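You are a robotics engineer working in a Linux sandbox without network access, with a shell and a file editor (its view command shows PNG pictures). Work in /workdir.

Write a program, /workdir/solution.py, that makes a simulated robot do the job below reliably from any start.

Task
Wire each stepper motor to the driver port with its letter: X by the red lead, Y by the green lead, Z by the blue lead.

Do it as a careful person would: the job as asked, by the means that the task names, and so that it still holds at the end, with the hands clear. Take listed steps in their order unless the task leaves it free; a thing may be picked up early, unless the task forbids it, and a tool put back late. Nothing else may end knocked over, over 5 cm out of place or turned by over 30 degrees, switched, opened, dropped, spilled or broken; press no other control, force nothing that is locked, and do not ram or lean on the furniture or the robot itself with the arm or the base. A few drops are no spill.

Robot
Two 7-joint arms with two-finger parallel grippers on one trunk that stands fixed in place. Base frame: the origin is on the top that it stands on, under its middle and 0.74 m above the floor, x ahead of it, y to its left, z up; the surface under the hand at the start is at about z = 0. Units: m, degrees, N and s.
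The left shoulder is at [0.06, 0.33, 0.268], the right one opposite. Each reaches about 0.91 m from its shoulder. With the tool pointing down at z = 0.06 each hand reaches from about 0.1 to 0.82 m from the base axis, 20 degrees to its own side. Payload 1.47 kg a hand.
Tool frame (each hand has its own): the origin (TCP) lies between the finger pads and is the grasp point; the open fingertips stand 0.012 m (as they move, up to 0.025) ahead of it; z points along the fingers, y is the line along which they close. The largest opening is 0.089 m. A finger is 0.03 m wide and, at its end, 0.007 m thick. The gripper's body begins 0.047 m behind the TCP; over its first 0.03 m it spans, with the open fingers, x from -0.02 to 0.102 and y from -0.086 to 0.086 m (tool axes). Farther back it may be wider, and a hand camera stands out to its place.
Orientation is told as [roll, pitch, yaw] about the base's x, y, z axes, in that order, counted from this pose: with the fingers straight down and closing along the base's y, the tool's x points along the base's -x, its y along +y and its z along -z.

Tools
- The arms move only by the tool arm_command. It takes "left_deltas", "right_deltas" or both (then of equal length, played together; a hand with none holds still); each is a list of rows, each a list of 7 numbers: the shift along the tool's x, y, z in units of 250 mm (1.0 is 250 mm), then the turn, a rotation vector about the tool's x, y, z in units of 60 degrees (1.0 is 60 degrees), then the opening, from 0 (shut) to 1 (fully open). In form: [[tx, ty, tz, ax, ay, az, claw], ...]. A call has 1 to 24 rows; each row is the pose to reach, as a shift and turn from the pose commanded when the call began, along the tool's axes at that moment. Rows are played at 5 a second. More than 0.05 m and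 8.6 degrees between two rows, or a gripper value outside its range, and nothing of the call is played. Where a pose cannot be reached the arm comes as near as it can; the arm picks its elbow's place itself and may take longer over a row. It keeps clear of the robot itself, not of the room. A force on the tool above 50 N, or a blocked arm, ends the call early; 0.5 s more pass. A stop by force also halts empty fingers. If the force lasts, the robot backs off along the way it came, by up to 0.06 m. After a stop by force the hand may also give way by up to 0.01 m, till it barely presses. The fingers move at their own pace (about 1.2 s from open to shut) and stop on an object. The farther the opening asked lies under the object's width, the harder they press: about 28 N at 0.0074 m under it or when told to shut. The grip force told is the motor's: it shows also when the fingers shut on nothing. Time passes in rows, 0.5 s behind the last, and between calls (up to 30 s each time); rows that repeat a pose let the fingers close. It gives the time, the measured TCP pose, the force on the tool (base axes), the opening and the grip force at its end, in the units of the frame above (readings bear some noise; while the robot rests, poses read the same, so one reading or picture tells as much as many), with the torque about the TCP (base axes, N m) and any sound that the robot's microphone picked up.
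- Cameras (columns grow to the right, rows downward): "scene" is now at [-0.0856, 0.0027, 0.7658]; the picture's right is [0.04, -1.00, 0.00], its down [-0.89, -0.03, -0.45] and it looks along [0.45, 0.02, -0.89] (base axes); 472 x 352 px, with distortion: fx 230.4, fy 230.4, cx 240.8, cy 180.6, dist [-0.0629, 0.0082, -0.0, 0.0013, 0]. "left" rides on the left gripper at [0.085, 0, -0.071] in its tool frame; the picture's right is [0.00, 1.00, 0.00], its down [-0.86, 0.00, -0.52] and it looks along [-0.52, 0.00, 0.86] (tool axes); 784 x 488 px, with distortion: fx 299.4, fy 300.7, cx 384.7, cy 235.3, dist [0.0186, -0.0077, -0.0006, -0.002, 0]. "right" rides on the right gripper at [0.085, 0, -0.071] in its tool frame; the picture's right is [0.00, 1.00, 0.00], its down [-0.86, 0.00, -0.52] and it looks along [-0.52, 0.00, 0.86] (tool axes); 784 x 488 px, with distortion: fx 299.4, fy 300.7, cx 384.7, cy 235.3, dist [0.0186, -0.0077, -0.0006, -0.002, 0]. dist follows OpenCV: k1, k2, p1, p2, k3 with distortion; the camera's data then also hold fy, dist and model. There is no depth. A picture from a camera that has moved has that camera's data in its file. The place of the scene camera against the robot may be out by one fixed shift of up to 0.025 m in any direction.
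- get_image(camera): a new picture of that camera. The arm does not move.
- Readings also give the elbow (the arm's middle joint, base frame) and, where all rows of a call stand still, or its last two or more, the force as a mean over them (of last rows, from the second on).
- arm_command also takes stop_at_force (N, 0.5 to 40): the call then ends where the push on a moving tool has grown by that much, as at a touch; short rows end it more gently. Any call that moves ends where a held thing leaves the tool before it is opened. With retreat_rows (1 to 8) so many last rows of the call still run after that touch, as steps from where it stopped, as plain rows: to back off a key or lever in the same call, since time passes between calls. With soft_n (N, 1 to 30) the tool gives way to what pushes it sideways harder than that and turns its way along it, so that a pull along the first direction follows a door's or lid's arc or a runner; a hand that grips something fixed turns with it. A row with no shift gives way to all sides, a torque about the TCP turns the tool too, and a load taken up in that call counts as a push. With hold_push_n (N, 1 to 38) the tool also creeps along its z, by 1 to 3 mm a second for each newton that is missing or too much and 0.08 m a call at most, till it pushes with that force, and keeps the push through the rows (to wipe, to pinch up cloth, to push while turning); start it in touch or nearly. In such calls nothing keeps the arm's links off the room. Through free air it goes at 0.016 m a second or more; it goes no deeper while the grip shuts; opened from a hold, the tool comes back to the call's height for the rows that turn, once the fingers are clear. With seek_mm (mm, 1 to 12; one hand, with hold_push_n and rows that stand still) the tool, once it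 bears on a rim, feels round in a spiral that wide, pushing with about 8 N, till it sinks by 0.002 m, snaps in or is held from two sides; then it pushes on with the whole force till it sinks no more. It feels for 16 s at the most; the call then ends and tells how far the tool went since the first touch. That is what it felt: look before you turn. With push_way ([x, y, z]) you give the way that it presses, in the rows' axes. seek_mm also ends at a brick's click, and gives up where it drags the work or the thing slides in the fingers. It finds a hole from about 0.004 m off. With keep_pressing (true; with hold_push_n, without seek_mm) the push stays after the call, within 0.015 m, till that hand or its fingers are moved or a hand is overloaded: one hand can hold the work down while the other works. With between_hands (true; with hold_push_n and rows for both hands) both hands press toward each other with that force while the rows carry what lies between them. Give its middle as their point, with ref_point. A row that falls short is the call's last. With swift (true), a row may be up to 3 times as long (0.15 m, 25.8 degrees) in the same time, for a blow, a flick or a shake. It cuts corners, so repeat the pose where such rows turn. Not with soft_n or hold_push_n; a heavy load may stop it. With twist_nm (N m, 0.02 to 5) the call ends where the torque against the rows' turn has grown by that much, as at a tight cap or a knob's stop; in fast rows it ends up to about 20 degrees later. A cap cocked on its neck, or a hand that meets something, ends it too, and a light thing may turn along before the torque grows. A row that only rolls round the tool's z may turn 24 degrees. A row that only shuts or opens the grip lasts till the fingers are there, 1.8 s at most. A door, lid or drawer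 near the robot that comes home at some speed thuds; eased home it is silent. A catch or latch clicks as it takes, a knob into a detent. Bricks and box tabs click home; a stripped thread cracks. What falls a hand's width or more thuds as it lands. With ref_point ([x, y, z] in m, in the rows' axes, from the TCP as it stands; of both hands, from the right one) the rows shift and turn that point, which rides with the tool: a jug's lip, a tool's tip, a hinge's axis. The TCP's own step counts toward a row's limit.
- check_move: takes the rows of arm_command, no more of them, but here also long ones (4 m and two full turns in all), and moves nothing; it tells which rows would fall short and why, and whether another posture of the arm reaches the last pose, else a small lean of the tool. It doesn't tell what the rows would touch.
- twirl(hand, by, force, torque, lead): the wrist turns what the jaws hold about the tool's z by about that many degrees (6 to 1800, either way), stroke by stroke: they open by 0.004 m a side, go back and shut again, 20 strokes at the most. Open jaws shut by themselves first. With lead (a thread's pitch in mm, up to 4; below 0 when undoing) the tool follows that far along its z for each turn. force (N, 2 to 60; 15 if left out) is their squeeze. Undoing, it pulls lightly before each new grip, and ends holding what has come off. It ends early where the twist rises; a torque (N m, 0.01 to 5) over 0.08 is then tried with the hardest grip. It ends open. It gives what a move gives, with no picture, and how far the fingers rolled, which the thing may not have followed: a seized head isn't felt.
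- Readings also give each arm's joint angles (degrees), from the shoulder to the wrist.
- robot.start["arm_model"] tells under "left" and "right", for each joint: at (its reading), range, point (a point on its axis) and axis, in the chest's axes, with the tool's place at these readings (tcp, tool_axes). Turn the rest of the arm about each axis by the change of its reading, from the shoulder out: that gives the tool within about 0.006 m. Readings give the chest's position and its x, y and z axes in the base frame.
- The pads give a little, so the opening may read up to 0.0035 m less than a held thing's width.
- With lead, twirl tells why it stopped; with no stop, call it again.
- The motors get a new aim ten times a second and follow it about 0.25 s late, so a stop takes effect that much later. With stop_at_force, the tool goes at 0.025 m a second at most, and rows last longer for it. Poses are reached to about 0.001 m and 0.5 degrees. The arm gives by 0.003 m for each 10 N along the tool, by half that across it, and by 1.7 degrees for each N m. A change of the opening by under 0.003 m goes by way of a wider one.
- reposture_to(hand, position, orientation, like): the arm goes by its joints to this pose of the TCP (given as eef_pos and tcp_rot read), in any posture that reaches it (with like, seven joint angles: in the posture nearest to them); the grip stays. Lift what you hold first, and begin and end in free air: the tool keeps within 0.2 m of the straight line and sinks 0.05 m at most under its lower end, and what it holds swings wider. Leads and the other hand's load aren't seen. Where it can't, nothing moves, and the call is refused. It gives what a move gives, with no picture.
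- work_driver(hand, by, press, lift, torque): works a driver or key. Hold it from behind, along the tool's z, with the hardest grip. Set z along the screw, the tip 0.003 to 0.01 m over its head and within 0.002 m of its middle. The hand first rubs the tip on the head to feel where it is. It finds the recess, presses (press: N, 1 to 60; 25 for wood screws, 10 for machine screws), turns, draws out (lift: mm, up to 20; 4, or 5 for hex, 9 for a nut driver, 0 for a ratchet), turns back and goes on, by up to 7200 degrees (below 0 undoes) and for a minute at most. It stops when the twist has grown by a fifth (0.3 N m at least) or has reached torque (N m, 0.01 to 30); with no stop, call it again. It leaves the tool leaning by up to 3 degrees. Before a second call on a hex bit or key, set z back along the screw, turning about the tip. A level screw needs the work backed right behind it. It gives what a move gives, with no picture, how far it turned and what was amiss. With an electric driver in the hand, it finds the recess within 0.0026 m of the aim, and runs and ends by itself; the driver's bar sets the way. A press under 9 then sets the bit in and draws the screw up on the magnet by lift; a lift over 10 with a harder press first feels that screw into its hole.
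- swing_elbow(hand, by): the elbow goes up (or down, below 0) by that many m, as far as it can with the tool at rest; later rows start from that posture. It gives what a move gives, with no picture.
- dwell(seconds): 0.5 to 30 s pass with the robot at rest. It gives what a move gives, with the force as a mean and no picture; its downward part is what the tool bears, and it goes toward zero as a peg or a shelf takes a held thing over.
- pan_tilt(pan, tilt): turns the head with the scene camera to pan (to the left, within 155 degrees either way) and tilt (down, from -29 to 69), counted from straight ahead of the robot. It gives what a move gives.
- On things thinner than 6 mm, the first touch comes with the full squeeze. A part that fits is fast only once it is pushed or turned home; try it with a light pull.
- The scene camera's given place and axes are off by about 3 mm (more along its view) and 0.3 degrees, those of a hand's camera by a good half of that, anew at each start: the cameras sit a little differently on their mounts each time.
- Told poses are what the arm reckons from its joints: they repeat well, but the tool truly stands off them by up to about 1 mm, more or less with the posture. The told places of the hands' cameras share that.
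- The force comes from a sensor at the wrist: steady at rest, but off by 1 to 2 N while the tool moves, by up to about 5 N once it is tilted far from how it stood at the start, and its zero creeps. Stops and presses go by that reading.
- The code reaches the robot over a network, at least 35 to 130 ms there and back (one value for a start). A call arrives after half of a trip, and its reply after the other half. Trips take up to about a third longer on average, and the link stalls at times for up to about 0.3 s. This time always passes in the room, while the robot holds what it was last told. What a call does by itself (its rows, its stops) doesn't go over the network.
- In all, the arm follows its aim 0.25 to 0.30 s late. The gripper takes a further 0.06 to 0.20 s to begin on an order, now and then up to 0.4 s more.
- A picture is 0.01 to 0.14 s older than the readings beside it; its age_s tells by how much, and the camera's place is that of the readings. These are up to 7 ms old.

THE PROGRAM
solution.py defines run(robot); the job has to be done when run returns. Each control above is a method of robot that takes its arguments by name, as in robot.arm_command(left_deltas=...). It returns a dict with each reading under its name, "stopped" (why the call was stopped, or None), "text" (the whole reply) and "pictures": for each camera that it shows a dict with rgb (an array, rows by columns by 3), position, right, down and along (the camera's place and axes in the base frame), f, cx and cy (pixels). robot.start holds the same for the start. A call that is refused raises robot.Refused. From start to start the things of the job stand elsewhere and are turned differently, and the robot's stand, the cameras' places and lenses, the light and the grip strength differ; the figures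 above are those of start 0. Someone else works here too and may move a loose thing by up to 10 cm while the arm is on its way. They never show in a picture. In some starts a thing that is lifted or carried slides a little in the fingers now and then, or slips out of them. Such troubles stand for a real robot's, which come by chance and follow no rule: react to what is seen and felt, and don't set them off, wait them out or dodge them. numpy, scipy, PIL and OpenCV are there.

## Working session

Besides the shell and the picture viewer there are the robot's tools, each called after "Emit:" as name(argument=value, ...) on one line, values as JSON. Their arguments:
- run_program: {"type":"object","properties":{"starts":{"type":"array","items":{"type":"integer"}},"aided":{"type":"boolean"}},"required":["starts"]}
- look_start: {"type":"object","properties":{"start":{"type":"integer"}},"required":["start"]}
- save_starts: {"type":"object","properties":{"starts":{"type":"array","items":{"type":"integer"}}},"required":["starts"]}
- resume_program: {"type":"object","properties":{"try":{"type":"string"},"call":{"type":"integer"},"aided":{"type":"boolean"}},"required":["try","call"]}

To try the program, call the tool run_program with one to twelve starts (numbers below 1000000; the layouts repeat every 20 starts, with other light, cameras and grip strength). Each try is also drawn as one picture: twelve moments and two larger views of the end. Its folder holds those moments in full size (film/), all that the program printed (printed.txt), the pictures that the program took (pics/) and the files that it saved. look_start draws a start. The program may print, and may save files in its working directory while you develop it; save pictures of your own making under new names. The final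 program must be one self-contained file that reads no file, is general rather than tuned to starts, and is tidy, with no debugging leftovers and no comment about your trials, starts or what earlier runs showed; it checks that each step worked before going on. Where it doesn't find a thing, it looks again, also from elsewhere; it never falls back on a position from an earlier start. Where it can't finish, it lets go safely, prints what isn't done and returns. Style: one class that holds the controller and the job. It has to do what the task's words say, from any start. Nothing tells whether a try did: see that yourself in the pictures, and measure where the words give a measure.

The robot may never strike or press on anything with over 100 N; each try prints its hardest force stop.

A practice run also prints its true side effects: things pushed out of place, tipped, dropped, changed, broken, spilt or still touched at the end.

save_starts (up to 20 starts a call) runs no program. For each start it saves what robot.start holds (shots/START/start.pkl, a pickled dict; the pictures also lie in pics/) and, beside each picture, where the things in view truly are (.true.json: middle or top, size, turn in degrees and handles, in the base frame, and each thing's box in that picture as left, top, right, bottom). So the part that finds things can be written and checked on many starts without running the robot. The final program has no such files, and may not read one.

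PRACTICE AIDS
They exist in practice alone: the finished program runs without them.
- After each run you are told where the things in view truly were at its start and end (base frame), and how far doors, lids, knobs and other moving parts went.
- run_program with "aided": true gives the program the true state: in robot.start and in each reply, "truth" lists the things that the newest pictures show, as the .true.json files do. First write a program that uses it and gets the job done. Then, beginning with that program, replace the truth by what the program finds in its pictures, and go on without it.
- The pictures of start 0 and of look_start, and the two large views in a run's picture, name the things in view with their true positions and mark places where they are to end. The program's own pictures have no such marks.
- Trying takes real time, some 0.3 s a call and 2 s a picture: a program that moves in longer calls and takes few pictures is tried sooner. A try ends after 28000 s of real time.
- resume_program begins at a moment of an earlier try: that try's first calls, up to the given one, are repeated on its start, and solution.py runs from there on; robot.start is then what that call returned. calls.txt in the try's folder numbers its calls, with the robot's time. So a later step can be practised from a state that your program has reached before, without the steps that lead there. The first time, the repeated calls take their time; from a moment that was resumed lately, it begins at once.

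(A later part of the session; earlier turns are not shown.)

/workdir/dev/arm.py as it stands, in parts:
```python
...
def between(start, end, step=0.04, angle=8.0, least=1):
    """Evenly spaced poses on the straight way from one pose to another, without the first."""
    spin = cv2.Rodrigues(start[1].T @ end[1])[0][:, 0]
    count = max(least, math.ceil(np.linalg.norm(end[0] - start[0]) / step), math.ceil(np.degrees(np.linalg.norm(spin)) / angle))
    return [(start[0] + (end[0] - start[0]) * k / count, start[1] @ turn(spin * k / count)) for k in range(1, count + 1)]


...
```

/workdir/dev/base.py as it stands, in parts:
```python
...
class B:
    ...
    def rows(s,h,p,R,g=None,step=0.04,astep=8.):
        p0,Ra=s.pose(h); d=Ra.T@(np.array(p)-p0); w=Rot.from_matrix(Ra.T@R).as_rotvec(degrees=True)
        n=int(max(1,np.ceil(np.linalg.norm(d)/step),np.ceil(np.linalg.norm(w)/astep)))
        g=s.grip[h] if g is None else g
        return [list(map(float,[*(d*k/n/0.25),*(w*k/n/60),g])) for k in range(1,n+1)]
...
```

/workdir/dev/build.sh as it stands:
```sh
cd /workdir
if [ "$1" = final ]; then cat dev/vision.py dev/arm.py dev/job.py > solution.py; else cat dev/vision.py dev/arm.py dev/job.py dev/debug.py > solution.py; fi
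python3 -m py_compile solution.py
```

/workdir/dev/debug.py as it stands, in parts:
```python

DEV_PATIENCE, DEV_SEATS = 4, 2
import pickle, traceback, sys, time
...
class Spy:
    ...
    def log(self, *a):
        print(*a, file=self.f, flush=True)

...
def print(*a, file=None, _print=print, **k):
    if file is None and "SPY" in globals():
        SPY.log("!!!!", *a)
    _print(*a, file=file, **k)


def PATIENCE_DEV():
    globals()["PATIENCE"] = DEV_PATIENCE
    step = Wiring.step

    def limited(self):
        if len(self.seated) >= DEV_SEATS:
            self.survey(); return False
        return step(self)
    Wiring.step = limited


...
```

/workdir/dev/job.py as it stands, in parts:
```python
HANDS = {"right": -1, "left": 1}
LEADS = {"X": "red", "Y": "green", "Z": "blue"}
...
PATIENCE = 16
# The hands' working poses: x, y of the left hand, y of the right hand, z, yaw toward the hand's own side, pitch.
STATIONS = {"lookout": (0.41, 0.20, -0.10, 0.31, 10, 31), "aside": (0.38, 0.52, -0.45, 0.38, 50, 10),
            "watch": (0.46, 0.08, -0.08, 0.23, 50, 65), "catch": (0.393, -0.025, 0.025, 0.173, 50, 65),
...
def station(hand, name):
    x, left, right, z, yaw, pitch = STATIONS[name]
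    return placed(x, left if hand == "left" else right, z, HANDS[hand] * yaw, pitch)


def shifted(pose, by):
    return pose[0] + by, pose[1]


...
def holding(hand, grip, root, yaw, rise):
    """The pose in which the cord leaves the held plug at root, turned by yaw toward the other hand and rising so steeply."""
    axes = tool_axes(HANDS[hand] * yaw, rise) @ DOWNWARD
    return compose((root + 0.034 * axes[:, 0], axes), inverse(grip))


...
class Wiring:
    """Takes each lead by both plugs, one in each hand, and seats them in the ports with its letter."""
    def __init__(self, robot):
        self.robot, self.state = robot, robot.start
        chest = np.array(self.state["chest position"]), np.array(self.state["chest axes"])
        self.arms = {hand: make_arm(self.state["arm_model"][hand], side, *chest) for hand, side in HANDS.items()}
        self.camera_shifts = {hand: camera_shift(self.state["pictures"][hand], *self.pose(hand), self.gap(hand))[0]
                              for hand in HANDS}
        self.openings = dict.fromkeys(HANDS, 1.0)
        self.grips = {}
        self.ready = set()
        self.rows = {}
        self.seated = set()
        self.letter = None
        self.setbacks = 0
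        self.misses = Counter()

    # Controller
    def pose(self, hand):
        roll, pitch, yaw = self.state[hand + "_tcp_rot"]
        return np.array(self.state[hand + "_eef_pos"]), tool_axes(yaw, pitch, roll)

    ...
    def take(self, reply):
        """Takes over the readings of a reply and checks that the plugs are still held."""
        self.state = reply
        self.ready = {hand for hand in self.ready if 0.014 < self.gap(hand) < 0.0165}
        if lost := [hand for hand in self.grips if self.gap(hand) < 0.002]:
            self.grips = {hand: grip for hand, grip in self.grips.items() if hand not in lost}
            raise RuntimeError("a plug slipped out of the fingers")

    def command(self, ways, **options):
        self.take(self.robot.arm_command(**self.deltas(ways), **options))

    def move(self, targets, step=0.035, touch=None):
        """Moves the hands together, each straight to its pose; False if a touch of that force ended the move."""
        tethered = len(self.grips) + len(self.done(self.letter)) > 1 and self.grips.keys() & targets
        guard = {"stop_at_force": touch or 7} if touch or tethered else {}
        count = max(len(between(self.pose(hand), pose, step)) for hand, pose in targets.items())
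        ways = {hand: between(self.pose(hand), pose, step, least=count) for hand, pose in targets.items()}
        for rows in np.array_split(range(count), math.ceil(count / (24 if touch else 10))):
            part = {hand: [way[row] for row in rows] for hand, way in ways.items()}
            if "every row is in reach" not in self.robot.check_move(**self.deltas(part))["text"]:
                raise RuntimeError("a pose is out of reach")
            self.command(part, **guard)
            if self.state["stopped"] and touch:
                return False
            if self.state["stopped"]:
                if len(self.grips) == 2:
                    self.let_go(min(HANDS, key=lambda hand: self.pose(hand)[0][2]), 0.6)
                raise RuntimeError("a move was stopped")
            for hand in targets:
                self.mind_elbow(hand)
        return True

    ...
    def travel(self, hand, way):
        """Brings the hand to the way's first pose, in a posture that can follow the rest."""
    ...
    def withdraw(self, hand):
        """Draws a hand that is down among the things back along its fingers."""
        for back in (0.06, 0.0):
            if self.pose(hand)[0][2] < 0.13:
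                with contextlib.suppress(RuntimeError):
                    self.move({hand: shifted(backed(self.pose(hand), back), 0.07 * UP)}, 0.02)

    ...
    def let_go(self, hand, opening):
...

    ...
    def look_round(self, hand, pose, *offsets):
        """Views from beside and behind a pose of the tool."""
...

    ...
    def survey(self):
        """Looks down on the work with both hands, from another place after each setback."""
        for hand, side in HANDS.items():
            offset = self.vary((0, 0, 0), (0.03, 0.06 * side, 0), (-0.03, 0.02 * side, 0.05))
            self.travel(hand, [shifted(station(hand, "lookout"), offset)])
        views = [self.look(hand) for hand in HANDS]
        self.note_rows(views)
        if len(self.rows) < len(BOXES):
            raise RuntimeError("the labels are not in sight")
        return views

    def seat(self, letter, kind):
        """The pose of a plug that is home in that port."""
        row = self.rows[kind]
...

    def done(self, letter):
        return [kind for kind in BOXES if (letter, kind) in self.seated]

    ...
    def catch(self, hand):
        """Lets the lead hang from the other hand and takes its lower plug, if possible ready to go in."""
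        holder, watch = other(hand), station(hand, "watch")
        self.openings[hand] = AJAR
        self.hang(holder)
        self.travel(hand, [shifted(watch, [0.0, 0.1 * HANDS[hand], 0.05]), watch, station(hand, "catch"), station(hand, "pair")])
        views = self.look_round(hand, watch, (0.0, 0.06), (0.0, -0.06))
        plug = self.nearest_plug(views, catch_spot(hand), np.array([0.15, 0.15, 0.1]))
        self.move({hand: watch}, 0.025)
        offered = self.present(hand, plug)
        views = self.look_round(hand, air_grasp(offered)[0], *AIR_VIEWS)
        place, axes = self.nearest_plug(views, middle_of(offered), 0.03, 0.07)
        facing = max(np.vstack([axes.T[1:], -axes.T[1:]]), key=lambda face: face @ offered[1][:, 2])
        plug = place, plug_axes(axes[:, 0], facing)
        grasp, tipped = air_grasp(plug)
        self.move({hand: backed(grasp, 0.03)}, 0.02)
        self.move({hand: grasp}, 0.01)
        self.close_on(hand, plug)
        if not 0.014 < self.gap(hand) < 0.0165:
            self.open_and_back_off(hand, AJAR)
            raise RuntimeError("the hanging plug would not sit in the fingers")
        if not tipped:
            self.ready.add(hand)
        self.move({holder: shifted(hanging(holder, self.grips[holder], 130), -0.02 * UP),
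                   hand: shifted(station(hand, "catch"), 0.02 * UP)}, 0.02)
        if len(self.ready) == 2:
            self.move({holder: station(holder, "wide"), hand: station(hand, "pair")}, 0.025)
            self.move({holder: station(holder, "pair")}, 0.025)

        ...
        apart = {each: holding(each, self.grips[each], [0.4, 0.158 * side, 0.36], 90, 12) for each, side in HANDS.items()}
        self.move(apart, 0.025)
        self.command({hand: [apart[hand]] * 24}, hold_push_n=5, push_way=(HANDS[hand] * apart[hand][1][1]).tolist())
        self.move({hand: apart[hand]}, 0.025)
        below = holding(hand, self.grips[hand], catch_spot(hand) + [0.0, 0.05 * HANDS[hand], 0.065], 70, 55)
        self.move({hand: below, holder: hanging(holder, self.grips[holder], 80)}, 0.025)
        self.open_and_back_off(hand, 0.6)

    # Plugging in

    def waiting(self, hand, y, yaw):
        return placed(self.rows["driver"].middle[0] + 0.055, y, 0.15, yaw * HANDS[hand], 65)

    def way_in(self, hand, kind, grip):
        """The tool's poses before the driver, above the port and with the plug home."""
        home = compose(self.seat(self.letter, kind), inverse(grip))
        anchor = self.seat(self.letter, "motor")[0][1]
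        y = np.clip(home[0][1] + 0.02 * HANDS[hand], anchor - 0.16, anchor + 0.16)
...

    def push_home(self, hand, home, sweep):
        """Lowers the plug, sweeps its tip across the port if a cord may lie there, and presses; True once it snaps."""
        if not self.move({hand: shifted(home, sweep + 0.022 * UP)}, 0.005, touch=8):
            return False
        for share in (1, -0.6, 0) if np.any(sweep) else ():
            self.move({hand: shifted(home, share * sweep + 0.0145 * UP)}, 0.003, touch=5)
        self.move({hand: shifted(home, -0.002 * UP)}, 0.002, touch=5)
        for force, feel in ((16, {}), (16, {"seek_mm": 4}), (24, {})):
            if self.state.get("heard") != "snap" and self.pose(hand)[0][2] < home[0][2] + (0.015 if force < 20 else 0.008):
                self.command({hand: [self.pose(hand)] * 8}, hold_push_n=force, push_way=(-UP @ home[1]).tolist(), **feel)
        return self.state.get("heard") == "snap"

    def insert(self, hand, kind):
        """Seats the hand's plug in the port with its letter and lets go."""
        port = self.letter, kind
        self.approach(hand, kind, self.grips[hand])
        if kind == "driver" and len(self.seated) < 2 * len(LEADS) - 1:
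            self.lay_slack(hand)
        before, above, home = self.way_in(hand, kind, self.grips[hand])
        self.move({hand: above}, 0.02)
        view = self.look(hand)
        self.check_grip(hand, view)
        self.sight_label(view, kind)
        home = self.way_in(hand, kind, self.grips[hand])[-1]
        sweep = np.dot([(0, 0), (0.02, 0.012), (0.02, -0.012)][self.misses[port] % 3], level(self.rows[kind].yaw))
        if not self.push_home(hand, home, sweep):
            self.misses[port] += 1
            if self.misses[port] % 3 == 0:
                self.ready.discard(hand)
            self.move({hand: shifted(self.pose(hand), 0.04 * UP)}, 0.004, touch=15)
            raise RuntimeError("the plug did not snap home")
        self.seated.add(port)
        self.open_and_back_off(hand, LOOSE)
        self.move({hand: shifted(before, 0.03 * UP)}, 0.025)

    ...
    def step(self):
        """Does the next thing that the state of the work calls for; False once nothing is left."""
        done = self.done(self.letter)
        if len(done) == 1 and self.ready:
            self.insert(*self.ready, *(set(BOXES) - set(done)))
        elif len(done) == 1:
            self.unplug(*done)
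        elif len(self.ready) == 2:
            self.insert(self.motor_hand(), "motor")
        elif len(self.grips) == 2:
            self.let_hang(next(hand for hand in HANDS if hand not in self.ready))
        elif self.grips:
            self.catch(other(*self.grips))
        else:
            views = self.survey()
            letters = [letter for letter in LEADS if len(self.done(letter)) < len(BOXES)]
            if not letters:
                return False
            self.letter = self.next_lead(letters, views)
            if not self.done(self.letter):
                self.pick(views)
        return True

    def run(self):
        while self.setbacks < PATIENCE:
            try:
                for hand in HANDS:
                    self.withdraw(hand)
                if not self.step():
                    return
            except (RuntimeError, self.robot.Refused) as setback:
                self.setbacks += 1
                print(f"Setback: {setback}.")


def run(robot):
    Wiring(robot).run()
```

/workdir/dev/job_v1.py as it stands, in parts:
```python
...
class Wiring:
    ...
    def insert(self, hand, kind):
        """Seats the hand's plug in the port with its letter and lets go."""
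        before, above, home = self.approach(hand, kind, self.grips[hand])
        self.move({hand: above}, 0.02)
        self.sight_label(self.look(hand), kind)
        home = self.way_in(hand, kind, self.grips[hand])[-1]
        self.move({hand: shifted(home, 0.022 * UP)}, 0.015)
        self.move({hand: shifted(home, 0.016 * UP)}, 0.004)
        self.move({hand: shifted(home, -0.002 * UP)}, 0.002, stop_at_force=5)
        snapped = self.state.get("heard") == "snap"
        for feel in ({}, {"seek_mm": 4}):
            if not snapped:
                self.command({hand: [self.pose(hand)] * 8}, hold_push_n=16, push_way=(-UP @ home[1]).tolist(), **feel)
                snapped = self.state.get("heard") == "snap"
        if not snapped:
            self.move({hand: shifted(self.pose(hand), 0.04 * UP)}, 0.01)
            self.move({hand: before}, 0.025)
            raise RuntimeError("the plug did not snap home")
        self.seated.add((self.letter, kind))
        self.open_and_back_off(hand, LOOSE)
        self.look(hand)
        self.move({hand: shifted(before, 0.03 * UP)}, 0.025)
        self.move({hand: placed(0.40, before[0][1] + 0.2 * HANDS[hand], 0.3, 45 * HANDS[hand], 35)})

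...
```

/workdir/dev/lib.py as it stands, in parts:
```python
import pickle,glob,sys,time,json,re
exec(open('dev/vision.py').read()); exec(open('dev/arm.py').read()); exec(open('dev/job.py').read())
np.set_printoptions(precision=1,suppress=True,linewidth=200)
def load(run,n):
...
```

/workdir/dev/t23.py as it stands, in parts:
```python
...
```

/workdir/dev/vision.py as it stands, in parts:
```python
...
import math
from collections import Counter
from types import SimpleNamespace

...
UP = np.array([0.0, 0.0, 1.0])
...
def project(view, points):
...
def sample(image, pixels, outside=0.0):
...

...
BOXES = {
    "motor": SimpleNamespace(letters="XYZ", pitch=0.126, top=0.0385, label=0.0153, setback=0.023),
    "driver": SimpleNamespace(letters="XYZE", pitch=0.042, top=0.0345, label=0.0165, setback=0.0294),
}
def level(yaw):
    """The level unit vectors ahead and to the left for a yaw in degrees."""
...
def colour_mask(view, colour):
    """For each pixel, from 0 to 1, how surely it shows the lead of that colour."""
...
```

View /workdir/view/a.png

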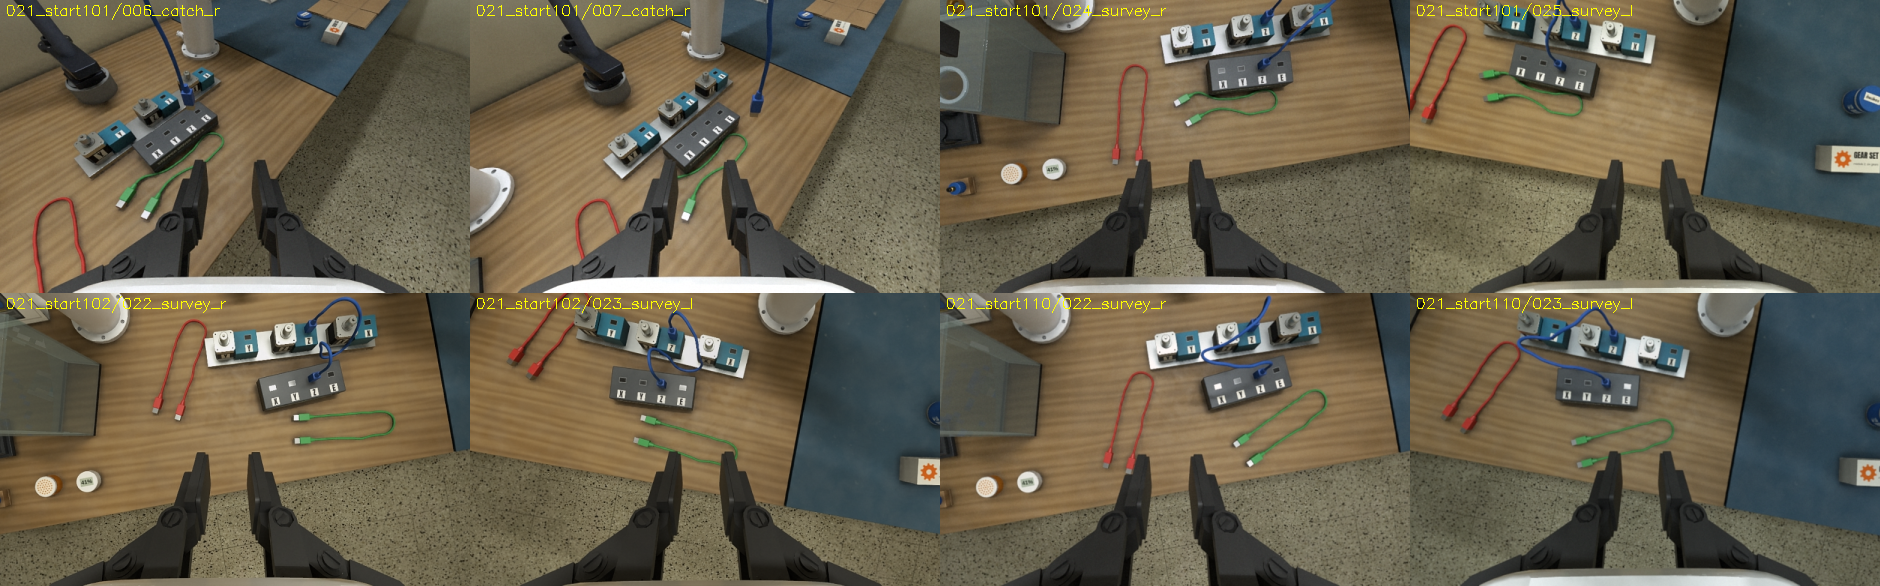

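```bash
cd /workdir; cat > dev/ed.py <<'E'
class Ed:
    def __init__(self,p): self.p=p; self.s=open(p).read()
    def rep(self,a,b):
        assert self.s.count(a)==1,(self.s.count(a),a)
        self.s=self.s.replace(a,b)
    def cut(self,a,b,new):
        i=self.s.index(a); j=self.s.index(b,i) if b else len(self.s)
        self.s=self.s[:i]+new+self.s[j:]
    def save(self): open(self.p,'w').write(self.s)
E
python3 - <<'E'
exec(open('dev/ed.py').read())
e=Ed('dev/job.py')
e.rep('''        self.misses = Counter()
''','''        self.streak = 0
''')
e.rep('''        tethered = len(self.grips) + len(self.done(self.letter)) > 1 and self.grips.keys() & targets
        guard = {"stop_at_force": touch or 7} if touch or tethered else {}
''','''        guard = {"stop_at_force": touch or 7} if touch or self.grips.keys() & targets else {}
''')
e.rep('''min(HANDS, key=lambda hand: self.pose(hand)[0][2]), 0.6)''','''min(HANDS, key=lambda hand: (hand in self.ready, self.pose(hand)[0][2])), 0.6)''')
e.rep('''        views = self.look_round(hand, watch, (0.0, 0.06), (0.0, -0.06))
''','''        self.take(self.robot.dwell(seconds=3))
        views = self.look_round(hand, watch, (0.0, 0.06), (0.0, -0.06))
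''')
e.rep("        if not tipped:\n","        if -10 <= tipped <= 0:\n")
e.rep('''next(hand for hand in HANDS if hand not in self.ready)''','''next(hand for hand in self.grips if hand not in self.ready)''')
e.rep('''            raise RuntimeError("the labels are not in sight")
''','''            raise RuntimeError("the labels are not in sight")
        if missing := {port for port in self.seated if not self.stands_in(views, *port)}:
            self.seated -= missing
            raise RuntimeError("a plug is no longer in its port")
''')
e.rep('''    def done(self, letter):''','''    def stands_in(self, views, letter, kind):
        body = self.seat(letter, kind)[0] + np.linspace(0.006, 0.028, 8)[:, None] * UP
        return any(sample(colour_mask(view, LEADS[letter]), project(view, body)).mean() > 0.5 for view in views)

    def done(self, letter):''')
e.cut('    def push_home','    def insert','''    def press(self, hand, way, force, **options):
        self.command({hand: way}, hold_push_n=force, push_way=(-UP @ self.pose(hand)[1]).tolist(), **options)

    def push_home(self, hand, home, aside):
        """Sets the plug down aside of the port, slides it there, and presses; True once it snaps."""
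        if not self.move({hand: shifted(home, aside + 0.022 * UP)}, 0.005, touch=8):
            return False
        self.move({hand: shifted(home, aside + (0.005 if np.any(aside) else -0.002) * UP)}, 0.002, touch=5)
        if np.any(aside):
            self.press(hand, between(self.pose(hand), shifted(self.pose(hand), -aside), 0.0015), 3)
        for force, within, feel in ((16, 0.015, {}), (16, 0.015, {"seek_mm": 4}), (24, 0.008, {})):
            if self.state.get("heard") != "snap" and self.pose(hand)[0][2] < home[0][2] + within:
                self.press(hand, [self.pose(hand)] * 8, force, **feel)
        return self.state.get("heard") == "snap"

''')
e.cut('        sweep = np.dot(','            self.move({hand: shifted(self.pose(hand), 0.04 * UP)}','''        # Sliding in from the side shoves away a cord that lies over the port.
        aside = np.dot([(0, 0), (0.018, 0.01), (0.018, -0.01)][self.streak % 3], level(self.rows[kind].yaw))
        if not self.push_home(hand, home, aside):
            if self.streak % 3 == 2:
                self.ready.discard(hand)
''')
e.rep('''        port = self.letter, kind
        self.approach''','''        self.approach''')
e.rep('self.seated.add(port)','self.seated.add((self.letter, kind))')
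e.rep('''    # Plugging in
''','''    def put_down(self):
        """Lays the held lead on the desk before the driver and lets go."""
        x = self.rows["driver"].middle[0] + 0.11
        tethered = len(self.grips) + len(self.done(self.letter)) > 1
        with contextlib.suppress(RuntimeError, self.robot.Refused):
            for hand in HANDS.keys() - self.grips:
                self.travel(hand, [station(hand, "aside")])
            for y, z in ((0.12, 0.2), (0.12, 0.03)) if tethered else ((-0.08, 0.4), (0.2, 0.03)):
                self.move({hand: holding(hand, grip, [x, y * HANDS[hand], z], 90, 25) for hand, grip in self.grips.items()})
        for hand in list(self.grips):
            self.let_go(hand, 0.5)

    # Plugging in
''')
e.cut('    def run(self):','def run(robot)','''    def tidy(self):
        """After a setback: frees the hands, and lays down a lead that keeps resisting."""
        if self.grips and (self.streak % 5 == 0 or self.setbacks >= PATIENCE):
            self.put_down()
        for hand in HANDS:
            self.withdraw(hand)

    def run(self):
        while self.setbacks < PATIENCE:
            try:
                if not self.step():
                    print("All three motors are wired.")
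                    return
                self.streak = 0
            except (RuntimeError, self.robot.Refused) as setback:
                print(f"Setback: {setback}.")
                self.setbacks += 1
                self.streak += 1
                self.tidy()
        for letter, kind in itertools.product(LEADS, BOXES):
            if kind not in self.done(letter):
                print(f"Not done: the {LEADS[letter]} lead is not in the {kind}'s {letter} port.")


''')
e.rep("with contextlib.suppress(RuntimeError):\n                    self.move({hand: shifted(backed","with contextlib.suppress(RuntimeError, self.robot.Refused):\n                    self.move({hand: shifted(backed")
e.save()
e=Ed('dev/vision.py'); e.rep("from collections import Counter\n",""); e.save()
e=Ed('dev/debug.py'); e.rep("DEV_PATIENCE, DEV_SEATS = 4, 2","DEV_PATIENCE, DEV_SEATS = 6, 9")
e.rep('''def PATIENCE_DEV():''','''_stands = Wiring.stands_in


def stands(self, views, letter, kind):
    body = self.seat(letter, kind)[0] + np.linspace(0.006, 0.028, 8)[:, None] * UP
    SPY.log("     stands", letter, kind, [round(float(sample(colour_mask(v, LEADS[letter]), project(v, body)).mean()), 2) for v in views])
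    return _stands(self, views, letter, kind)


Wiring.stands_in = stands


def PATIENCE_DEV():''')
e.save()
E
cat > dev/t28.py <<'E'
exec(open('dev/lib.py').read())
for run in sys.argv[1:]:
    fs=sorted(glob.glob(f'runs/{run}/*survey*.pkl'))[-2:]
    views=[load(run,int(f.split('/')[-1][:3])) for f in fs]
    w=Wiring.__new__(Wiring); w.rows={k:SimpleNamespace(**v) for k,v in views[0].r['rows'].items()}
    for L in LEADS:
      for kind in BOXES:
        body=w.seat(L,kind)[0]+np.linspace(0.006,0.028,8)[:,None]*UP
        print(run,L,kind,[(round(float(sample(colour_mask(v,LEADS[L]),project(v,body)).mean()),2),int(project(v,body)[-1,1])) for v in views])
E
python3 dev/t28.py 021_start101 021_start102 021_start110; sh dev/build.sh
```

```text
021_start101 X motor [(0.0, -6), (0.0, 42)]
021_start101 X driver [(0.0, 106), (0.0, 85)]
021_start101 Y motor [(0.0, 33), (0.0, 4)]
021_start101 Y driver [(0.0, 102), (0.0, 94)]
021_start101 Z motor [(0.76, 13), (0.99, 23)]
021_start101 Z driver [(1.0, 96), (1.0, 101)]
021_start102 X motor [(0.0, 32), (0.0, 82)]
021_start102 X driver [(0.0, 151), (0.0, 135)]
021_start102 Y motor [(0.0, 59), (0.0, 30)]
021_start102 Y driver [(0.0, 143), (0.0, 140)]
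021_start102 Z motor [(1.0, 46), (1.0, 57)]
021_start102 Z driver [(1.0, 133), (1.0, 144)]
021_start110 X motor [(0.0, 25), (0.0, 84)]
021_start110 X driver [(0.0, 147), (0.0, 138)]
021_start110 Y motor [(0.0, 59), (0.0, 38)]
021_start110 Y driver [(0.0, 137), (0.0, 141)]
021_start110 Z motor [(1.0, 42), (1.0, 61)]
021_start110 Z driver [(1.0, 127), (1.0, 143)]
```

```bash
cd /workdir; sed -i 's/"lookout": (0.41, 0.20, -0.10, 0.31, 10, 31)/"lookout": (0.41, 0.20, -0.10, 0.31, 10, 33)/' dev/job.py; sh dev/build.sh
```

```text
(no output)
```

Emit:
run_program(starts=[100,101,102,103,104,105,107,110], aided=true)

```text
start 100: the program ran to its end; ended at 827 s after 546 calls; force stops 0; side effects: none; picture: runs/022_start100/film.png
truly, at the start (base frame, m): red motor lead middle [0.287, -0.31, 0.003]; red plug middle [0.383, -0.227, 0.007], turned -61.0 degrees; red plug middle [0.408, -0.273, 0.007], turned -61.0 degrees; green motor lead middle [0.274, 0.045, 0.036]; green plug middle [0.343, -0.047, 0.007], turned -176.0 degrees; green plug middle [0.29, -0.055, 0.008], turned -173.0 degrees; blue motor lead middle [0.255, 0.358, 0.003]; blue plug middle [0.382, 0.359, 0.007], turned -101.0 degrees; blue plug middle [0.372, 0.308, 0.007], turned -101.0 degrees; stepper driver unit middle [0.287, 0.078, 0.017], turned 91.0 degrees; dry box hood middle [0.235, -0.41, 0.1], turned 165.0 degrees; motor test rig middle [0.198, 0.069, 0.036], turned 89.0 degrees; humidity gauge middle [0.42, -0.415, 0.01], turned 90.0 degrees
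truly, at the end (base frame, m): red motor lead middle [0.297, -0.325, 0.003]; red plug middle [0.412, -0.279, 0.007], turned -80.0 degrees; red plug middle [0.424, -0.314, 0.007], turned -75.0 degrees; green motor lead middle [0.202, 0.036, 0.097]; green plug middle [0.281, 0.057, 0.04], turned 91.0 degrees; green plug middle [0.19, -0.029, 0.046], turned 89.0 degrees; blue motor lead middle [0.393, -0.05, 0.014]; blue plug middle [0.41, -0.23, 0.011], turned 42.0 degrees; blue plug middle [0.526, 0.09, -0.008], turned 117.0 degrees; humidity gauge middle [0.42, -0.415, 0.01], turned 90.0 degrees; dry box hood middle [0.235, -0.41, 0.1], turned 165.0 degrees; desiccant pod middle [0.415, -0.505, 0.009], turned 90.0 degrees; stepper driver unit middle [0.287, 0.078, 0.017], turned 91.0 degrees; motor test rig middle [0.198, 0.068, 0.036], turned 89.0 degrees; boxed gear set middle [0.365, 0.705, 0.018], turned 98.0 degrees
Setback: a plug sits badly in the fingers.
Setback: a plug slipped out of the fingers.
Setback: a move was stopped.
Setback: a plug slipped out of the fingers.
Setback: a pose is out of reach.
Setback: a move was stopped.
Not done: the red lead is not in the motor's X port.
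Not done: the red lead is not in the driver's X port.
Not done: the blue lead is not in the motor's Z port.
Not done: the blue lead is not in the driver's Z port.

start 101: the program ran to its end; ended at 529 s after 369 calls; force stops 0; side effects: none; picture: runs/022_start101/film.png
truly, at the start (base frame, m): red motor lead middle [0.303, -0.223, 0.003]; red plug middle [0.43, -0.228, 0.007], turned -104.0 degrees; red plug middle [0.417, -0.279, 0.007], turned -104.0 degrees; green motor lead middle [0.343, 0.016, 0.003]; green plug middle [0.366, -0.094, 0.007], turned -160.0 degrees; green plug middle [0.317, -0.111, 0.007], turned -160.0 degrees; blue motor lead middle [0.267, 0.407, 0.003]; blue plug middle [0.389, 0.371, 0.007], turned -118.0 degrees; blue plug middle [0.364, 0.325, 0.007], turned -118.0 degrees; humidity gauge middle [0.42, -0.415, 0.01], turned 90.0 degrees; dry box hood middle [0.235, -0.41, 0.1], turned 165.0 degrees; stepper driver unit middle [0.286, 0.043, 0.017], turned 87.0 degrees; motor test rig middle [0.198, 0.056, 0.036], turned 90.0 degrees; desiccant pod middle [0.415, -0.505, 0.009], turned 90.0 degrees
truly, at the end (base frame, m): red motor lead middle [0.303, -0.224, 0.003]; red plug middle [0.429, -0.229, 0.007], turned -104.0 degrees; red plug middle [0.417, -0.279, 0.007], turned -104.0 degrees; green motor lead middle [0.285, -0.273, 0.005]; green plug middle [0.381, -0.2, 0.012], turned -55.0 degrees; green plug middle [0.411, -0.364, 0.007], turned -94.0 degrees; blue motor lead middle [0.229, 0.039, 0.116]; blue plug middle [0.28, 0.065, 0.04], turned 87.0 degrees; blue plug middle [0.197, 0.082, 0.046], turned 92.0 degrees; stepper driver unit middle [0.286, 0.043, 0.017], turned 87.0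 degrees; motor test rig middle [0.205, 0.055, 0.036], turned 92.0 degrees; dry box hood middle [0.235, -0.41, 0.1], turned 165.0 degrees; humidity gauge middle [0.42, -0.415, 0.01], turned 89.0 degrees; desiccant pod middle [0.415, -0.505, 0.009], turned 90.0 degrees
Setback: a move was stopped.
Setback: a move was stopped.
Setback: a move was stopped.
Setback: a move was stopped.
Setback: a move was stopped.
Setback: the fingers missed the plug.
Not done: the red lead is not in the motor's X port.
Not done: the red lead is not in the driver's X port.
Not done: the green lead is not in the driver's Y port.

start 102: the program ran to its end; ended at 778 s after 527 calls; force stops 0; side effects: none; picture: runs/022_start102/film.png
truly, at the start (base frame, m): red motor lead middle [0.184, -0.162, 0.003]; red plug middle [0.306, -0.196, 0.007], turned -117.0 degrees; red plug middle [0.282, -0.242, 0.007], turned -117.0 degrees; green motor lead middle [0.404, 0.192, 0.003]; green plug middle [0.416, 0.064, 0.007], turned 174.0 degrees; green plug middle [0.364, 0.071, 0.007], turned 174.0 degrees; blue motor lead middle [0.308, 0.323, 0.003]; blue plug middle [0.437, 0.302, 0.007], turned -110.0 degrees; blue plug middle [0.404, 0.239, 0.007], turned -118.0 degrees; stepper driver unit middle [0.297, 0.076, 0.017], turned 93.0 degrees; motor test rig middle [0.195, 0.076, 0.036], turned 87.0 degrees; dry box hood middle [0.235, -0.41, 0.1], turned 165.0 degrees; humidity gauge middle [0.42, -0.415, 0.01], turned 90.0 degrees
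truly, at the end (base frame, m): red motor lead middle [0.239, 0.116, 0.088]; red plug middle [0.197, 0.228, 0.046], turned 87.0 degrees; red plug middle [0.293, 0.013, 0.041], turned 93.0 degrees; green motor lead middle [0.238, -0.005, 0.08]; green plug middle [0.291, 0.055, 0.04], turned 94.0 degrees; green plug middle [0.183, -0.021, 0.046], turned 86.0 degrees; blue motor lead middle [0.279, 0.067, 0.092]; blue plug middle [0.289, 0.097, 0.04], turned 94.0 degrees; blue plug middle [0.19, 0.104, 0.046], turned 86.0 degrees; stepper driver unit middle [0.297, 0.076, 0.017], turned 93.0 degrees; motor test rig middle [0.195, 0.076, 0.036], turned 87.0 degrees; dry box hood middle [0.235, -0.41, 0.1], turned 165.0 degrees; humidity gauge middle [0.42, -0.415, 0.01], turned 90.0 degrees
All three motors are wired.

start 103: the program ran to its end; ended at 813 s after 571 calls; force stops 0; side effects: none; picture: runs/022_start103/film.png
truly, at the start (base frame, m): red motor lead middle [0.256, -0.129, 0.003]; red plug middle [0.383, -0.1, 0.007], turned -108.0 degrees; red plug middle [0.367, -0.149, 0.007], turned -108.0 degrees; green motor lead middle [0.396, 0.091, 0.003]; green plug middle [0.456, -0.021, 0.007], turned -164.0 degrees; green plug middle [0.406, -0.036, 0.007], turned -164.0 degrees; blue motor lead middle [0.333, 0.349, 0.003]; blue plug middle [0.455, 0.313, 0.007], turned -118.0 degrees; blue plug middle [0.43, 0.267, 0.007], turned -118.0 degrees; stepper driver unit middle [0.297, 0.081, 0.017], turned 93.0 degrees; motor test rig middle [0.194, 0.076, 0.036], turned 87.0 degrees; dry box hood middle [0.235, -0.41, 0.1], turned 165.0 degrees; humidity gauge middle [0.42, -0.415, 0.01], turned 90.0 degrees
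truly, at the end (base frame, m): red motor lead middle [0.237, 0.132, 0.149]; red plug middle [0.294, 0.018, 0.039], turned 93.0 degrees; red plug middle [0.194, 0.228, 0.046], turned 87.0 degrees; green motor lead middle [0.216, 0.034, 0.158]; green plug middle [0.182, -0.021, 0.046], turned 87.0 degrees; green plug middle [0.291, 0.06, 0.041], turned 93.0 degrees; blue motor lead middle [0.256, 0.081, 0.081]; blue plug middle [0.29, 0.102, 0.04], turned 93.0 degrees; blue plug middle [0.188, 0.104, 0.046], turned 87.0 degrees; stepper driver unit middle [0.297, 0.081, 0.017], turned 93.0 degrees; dry box hood middle [0.235, -0.41, 0.1], turned 165.0 degrees; humidity gauge middle [0.42, -0.415, 0.01], turned 90.0 degrees; motor test rig middle [0.194, 0.076, 0.036], turned 87.0 degrees
Setback: a plug slipped out of the fingers.
All three motors are wired.

start 104: the program ran to its end; ended at 935 s after 609 calls; force stops 0; side effects: none; picture: runs/022_start104/film.png
truly, at the start (base frame, m): red motor lead middle [0.201, -0.167, 0.003]; red plug middle [0.326, -0.203, 0.007], turned -126.0 degrees; red plug middle [0.295, -0.245, 0.007], turned -126.0 degrees; green motor lead middle [0.387, 0.099, 0.003]; green plug middle [0.453, -0.009, 0.007], turned -160.0 degrees; green plug middle [0.404, -0.027, 0.007], turned -160.0 degrees; blue motor lead middle [0.269, 0.273, 0.003]; blue plug middle [0.374, 0.298, 0.007], turned -64.0 degrees; blue plug middle [0.397, 0.251, 0.007], turned -64.0 degrees; stepper driver unit middle [0.29, 0.065, 0.017], turned 90.0 degrees; dry box hood middle [0.235, -0.41, 0.1], turned 165.0 degrees; humidity gauge middle [0.42, -0.415, 0.01], turned 90.0 degrees; motor test rig middle [0.189, 0.073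, 0.036], turned 85.0 degrees
truly, at the end (base frame, m): red motor lead middle [0.389, 0.041, 0.006]; red plug middle [0.485, -0.124, 0.007], turned 43.0 degrees; red plug middle [0.423, 0.222, 0.008], turned 177.0 degrees; green motor lead middle [0.246, -0.015, 0.067]; green plug middle [0.283, 0.044, 0.04], turned 90.0 degrees; green plug middle [0.173, -0.023, 0.046], turned 84.0 degrees; blue motor lead middle [0.238, 0.052, 0.073]; blue plug middle [0.283, 0.086, 0.04], turned 90.0 degrees; blue plug middle [0.185, 0.101, 0.046], turned 83.0 degrees; stepper driver unit middle [0.29, 0.065, 0.017], turned 90.0 degrees; motor test rig middle [0.189, 0.073, 0.036], turned 85.0 degrees; dry box hood middle [0.235, -0.41, 0.1], turned 165.0 degrees; humidity gauge middle [0.42, -0.415, 0.01], turned 90.0 degrees; desiccant pod middle [0.415, -0.505, 0.009], turned 90.0 degrees; dry box base middle [0.295, -0.655, 0.02], turned 90.0 degrees
Setback: a plug slipped out of the fingers.
Setback: a plug slipped out of the fingers.
Setback: a move was stopped.
Setback: a plug sits badly in the fingers.
Setback: a plug sits badly in the fingers.
Setback: a plug slipped out of the fingers.
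Not done: the red lead is not in the motor's X port.
Not done: the red lead is not in the driver's X port.

start 105: the program ran to its end; ended at 313 s after 208 calls; force stops 1, the hardest at 50 N; side effects: mt blue is still touched; picture: runs/022_start105/film.png
truly, at the start (base frame, m): red motor lead middle [0.237, -0.21, 0.003]; red plug middle [0.352, -0.157, 0.007], turned -77.0 degrees; red plug middle [0.364, -0.207, 0.007], turned -77.0 degrees; green motor lead middle [0.381, 0.027, 0.003]; green plug middle [0.441, -0.074, 0.007], turned -147.0 degrees; green plug middle [0.398, -0.102, 0.007], turned -147.0 degrees; blue motor lead middle [0.274, 0.246, 0.003]; blue plug middle [0.369, 0.262, 0.007], turned -58.0 degrees; blue plug middle [0.396, 0.218, 0.007], turned -58.0 degrees; stepper driver unit middle [0.304, 0.057, 0.017], turned 84.0 degrees; dry box hood middle [0.235, -0.41, 0.1], turned 165.0 degrees; motor test rig middle [0.205, 0.054, 0.036], turned 91.0 degrees; humidity gauge middle [0.42, -0.415, 0.01], turned 90.0 degrees
truly, at the end (base frame, m): red motor lead middle [0.237, -0.21, 0.003]; red plug middle [0.352, -0.157, 0.007], turned -77.0 degrees; red plug middle [0.364, -0.207, 0.007], turned -77.0 degrees; green motor lead middle [0.382, 0.027, 0.003]; green plug middle [0.441, -0.074, 0.007], turned -146.0 degrees; green plug middle [0.398, -0.102, 0.007], turned -146.0 degrees; blue motor lead middle [0.288, -0.043, 0.114]; blue plug middle [0.333, 0.096, 0.14], turned 140.0 degrees; blue plug middle [0.146, -0.135, 0.008], turned 60.0 degrees; stepper driver unit middle [0.306, 0.057, 0.017], turned 83.0 degrees; motor test rig middle [0.238, 0.055, 0.036], turned 82.0 degrees
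Setback: a move was stopped.
Setback: a move was stopped.
Setback: a move was stopped.
Setback: a move was stopped.
Setback: a move was stopped.
Setback: the fingers missed the plug.
Not done: the red lead is not in the motor's X port.
Not done: the red lead is not in the driver's X port.
Not done: the green lead is not in the motor's Y port.
Not done: the green lead is not in the driver's Y port.
Not done: the blue lead is not in the driver's Z port.

start 107: the program ran to its end; ended at 1397 s after 925 calls; force stops 0; side effects: none; picture: runs/022_start107/film.png
truly, at the start (base frame, m): red motor lead middle [0.297, -0.155, 0.003]; red plug middle [0.425, -0.142, 0.007], turned -102.0 degrees; red plug middle [0.415, -0.193, 0.007], turned -102.0 degrees; green motor lead middle [0.377, 0.064, 0.003]; green plug middle [0.43, -0.039, 0.007], turned -148.0 degrees; green plug middle [0.386, -0.067, 0.007], turned -148.0 degrees; blue motor lead middle [0.29, 0.292, 0.003]; blue plug middle [0.4, 0.341, 0.007], turned -67.0 degrees; blue plug middle [0.42, 0.293, 0.007], turned -67.0 degrees; stepper driver unit middle [0.307, 0.076, 0.017], turned 85.0 degrees; dry box hood middle [0.235, -0.41, 0.1], turned 165.0 degrees; humidity gauge middle [0.42, -0.415, 0.01], turned 90.0 degrees; motor test rig middle [0.199, 0.068, 0.036], turned 90.0 degrees; desiccant pod middle [0.415, -0.505, 0.009], turned 90.0 degrees
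truly, at the end (base frame, m): red motor lead middle [0.197, 0.097, 0.121]; red plug middle [0.294, 0.014, 0.04], turned 84.0 degrees; red plug middle [0.193, 0.219, 0.046], turned 90.0 degrees; green motor lead middle [0.213, 0.051, 0.083]; green plug middle [0.298, 0.055, 0.04], turned 84.0 degrees; green plug middle [0.193, -0.031, 0.046], turned 91.0 degrees; blue motor lead middle [0.264, 0.038, 0.09]; blue plug middle [0.193, 0.094, 0.046], turned 90.0 degrees; blue plug middle [0.302, 0.097, 0.04], turned 84.0 degrees; stepper driver unit middle [0.307, 0.076, 0.017], turned 85.0 degrees; dry box hood middle [0.235, -0.41, 0.1], turned 165.0 degrees; humidity gauge middle [0.42, -0.415, 0.01], turned 90.0 degrees; motor test rig middle [0.2, 0.068, 0.036], turned 90.0 degrees
Setback: a plug slipped out of the fingers.
Setback: a plug sits badly in the fingers.
Setback: a plug sits badly in the fingers.
Setback: a plug sits badly in the fingers.
All three motors are wired.

start 110: the program ran to its end; ended at 1159 s after 762 calls; force stops 0; side effects: none; picture: runs/022_start110/film.png
truly, at the start (base frame, m): red motor lead middle [0.302, -0.168, 0.003]; red plug middle [0.426, -0.195, 0.007], turned -114.0 degrees; red plug middle [0.405, -0.243, 0.007], turned -114.0 degrees; green motor lead middle [0.386, 0.181, 0.003]; green plug middle [0.461, 0.079, 0.007], turned -155.0 degrees; green plug middle [0.414, 0.057, 0.007], turned -155.0 degrees; blue motor lead middle [0.257, 0.294, 0.003]; blue plug middle [0.36, 0.34, 0.007], turned -58.0 degrees; blue plug middle [0.388, 0.296, 0.007], turned -58.0 degrees; stepper driver unit middle [0.293, 0.084, 0.017], turned 95.0 degrees; motor test rig middle [0.196, 0.077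, 0.036], turned 89.0 degrees; dry box hood middle [0.235, -0.41, 0.1], turned 165.0 degrees; humidity gauge middle [0.42, -0.415, 0.01], turned 90.0 degrees
truly, at the end (base frame, m): red motor lead middle [0.202, 0.114, 0.133]; red plug middle [0.292, 0.021, 0.04], turned 96.0 degrees; red plug middle [0.193, 0.229, 0.046], turned 89.0 degrees; green motor lead middle [0.245, 0.025, 0.082]; green plug middle [0.288, 0.063, 0.04], turned 96.0 degrees; green plug middle [0.186, -0.02, 0.046], turned 89.0 degrees; blue motor lead middle [0.275, 0.048, 0.076]; blue plug middle [0.19, 0.104, 0.046], turned 89.0 degrees; blue plug middle [0.284, 0.105, 0.04], turned 96.0 degrees; stepper driver unit middle [0.293, 0.084, 0.017], turned 95.0 degrees; dry box hood middle [0.235, -0.41, 0.1], turned 165.0 degrees; humidity gauge middle [0.42, -0.415, 0.01], turned 90.0 degrees; motor test rig middle [0.196, 0.077, 0.036], turned 89.0 degrees
Setback: a plug slipped out of the fingers.
Setback: a plug sits badly in the fingers.
Setback: a plug slipped out of the fingers.
Setback: a plug sits badly in the fingers.
All three motors are wired.
```

```bash
cd /workdir; python3 dev/t23.py 022 | cut -c1-700
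```

```text
== 022_start100

 PICK 33 l 15.2 [tilt 33] C75r(112 77 61) g14.8 [tilt 19] C127l(44 67 92) g15.2 !a plug sits badly in finge !a plug slipped out of fing [tilt 16] C189l(38 68 90) g14.8 [tilt 36] C244r(113 73 57) g14.8 SNAP !a move was stopped. [tilt 27] C343l(86 78 144) g14.8 SNAP SNAP 
 PICK 430 l 14.8 [tilt 8] C474r(21 62 -29) g14.8 !a plug slipped out of fing !a pose is out of reach. [tilt 8] C527l(-16 59 32) g14.8 !a move was stopped. ! red lead is not in motor' ! red lead is not in driver ! blue lead is not in motor ! blue lead is not in drive
== 022_start101

 PICK 33 l 15.2 [tilt 6] C75r(-18 64 -67) g15.2 [tilt 8] C126l(20 61 78) g15.2 SNAP SNAP 
 PICK 205 r 14.8 [tilt 30] C256l(-55 51 -3) g15.2 [tilt 10] C310r(-18 58 -60) g15.2 SNAP !a move was stopped. !a move was stopped. !a move was stopped. !a move was stopped. !a move was stopped. !fingers missed plug. ! red lead is not in motor' ! red lead is not in driver ! green lead is not in driv
== 022_start102

 PICK 34 l 15.0 [tilt 6] C76r(-18 64 -65) g15.0 [tilt 8] C126l(18 60 74) g14.7 SNAP SNAP 
 PICK 210 l 14.7 [tilt 6] C250r(-18 64 -67) g14.7 [tilt 9] C300l(17 60 73) g14.7 SNAP SNAP 
 PICK 382 l 15.0 [tilt 7] C425r(-19 64 -66) g15.0 [tilt 8] C477l(16 60 74) g15.0 SNAP SNAP ! motors are wired.
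== 022_start103

 PICK 34 l 15.2 [tilt 6] C76r(-19 64 -66) g14.8 [tilt 9] C126l(18 61 72) g14.8 SNAP SNAP 
 PICK 204 r 15.2 [tilt 8] C254l(-16 62 31) g15.2 !a plug slipped out of fing [tilt 7] C291l(-16 63 31) g14.8 [tilt 7] C346r(16 60 -32) g14.8 SNAP SNAP 
 PICK 423 r 15.2 [tilt 11] C465l(23 63 67) g14.8 [tilt 26] C522r(45 52 43) g14.8 SNAP SNAP ! motors are wired.
== 022_start104

 PICK 33 l 15.1 [tilt 29] C73r(-53 51 -112) g15.1 [tilt 15] C124l(-30 57 11) g15.1 SNAP SNAP 
 PICK 203 r 15.1 [tilt 6] C251l(18 63 63) g15.1 !a plug slipped out of fing [tilt 7] C287l(18 63 68) g15.1 [tilt 9] C342r(-15 59 -68) g15.1 SNAP SNAP 
 PICK 422 r 15.1 [tilt 1] C466l(1 64 49) g15.1 !a plug slipped out of fing !a move was stopped. [tilt 14] C514r(30 58 -16) g14.8 !a plug sits badly in finge [tilt 14] C579r(32 58 -20) g14.8 !a plug sits badly in finge !a plug slipped out of fing ! red lead is not in motor' ! red lead is not in driver
== 022_start105

 PICK 32 l 15.2 [tilt 24] C77r(-49 56 -95) g14.8 [tilt 38] C130l(-59 43 -9) g15.2 SNAP !a move was stopped. !a move was stopped. !a move was stopped. !a move was stopped. !a move was stopped. !fingers missed plug. ! red lead is not in motor' ! red lead is not in driver ! green lead is not in moto ! green lead is not in driv ! blue lead is not in drive
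== 022_start107

 PICK 33 l 15.2 [tilt 3] C77r(-7 65 -51) g15.2 [tilt 17] C129l(-32 55 12) g15.2 SNAP SNAP 
 PICK 210 r 15.2 [tilt 9] C256l(-14 62 24) g15.2 [tilt 24] C308r(-42 53 -55) g14.9 [tilt 23] C358r(-36 54 -96) g14.9 SNAP [tilt 19] C452l(23 83 75) g14.9 SNAP SNAP 
 PICK 537 r 15.2 [tilt 3] C583l(-7 64 48) g14.9 [tilt 13] C634r(23 57 -15) g14.9 !a plug slipped out of fing [tilt 12] C688r(30 61 -23) g15.2 !a plug sits badly in finge [tilt 14] C751r(32 62 -17) g15.2 !a plug sits badly in finge [tilt 13] C812r(28 61 -13) g15.2 !a plug sits badly in finge [tilt 12] C877r(33 63 -18) g15.2 SNAP SNAP ! motors are wired.
== 022_start110

 PICK 33 l 15.2 !a plug slipped out of fing 
 PICK 68 l 15.2 [tilt 11] C110r(-24 62 -79) g15.2 [tilt 25] C168l(-45 53 -39) g14.8 SNAP SNAP 
 PICK 248 r 15.2 [tilt 8] C290l(16 62 80) g14.8 [tilt 9] C346r(-15 59 -77) g14.8 SNAP SNAP 
 PICK 424 r 15.2 [tilt 7] C468l(-15 62 27) g14.8 [tilt 7] C524r(17 60 -30) g15.2 !a plug sits badly in finge [tilt 9] C585r(17 59 -28) g15.2 !a plug slipped out of fing [tilt 22] C646l(-62 75 -24) g15.2 !a plug sits badly in finge [tilt 37] C714r(80 53 47) g15.2 SNAP SNAP ! motors are wired.
```

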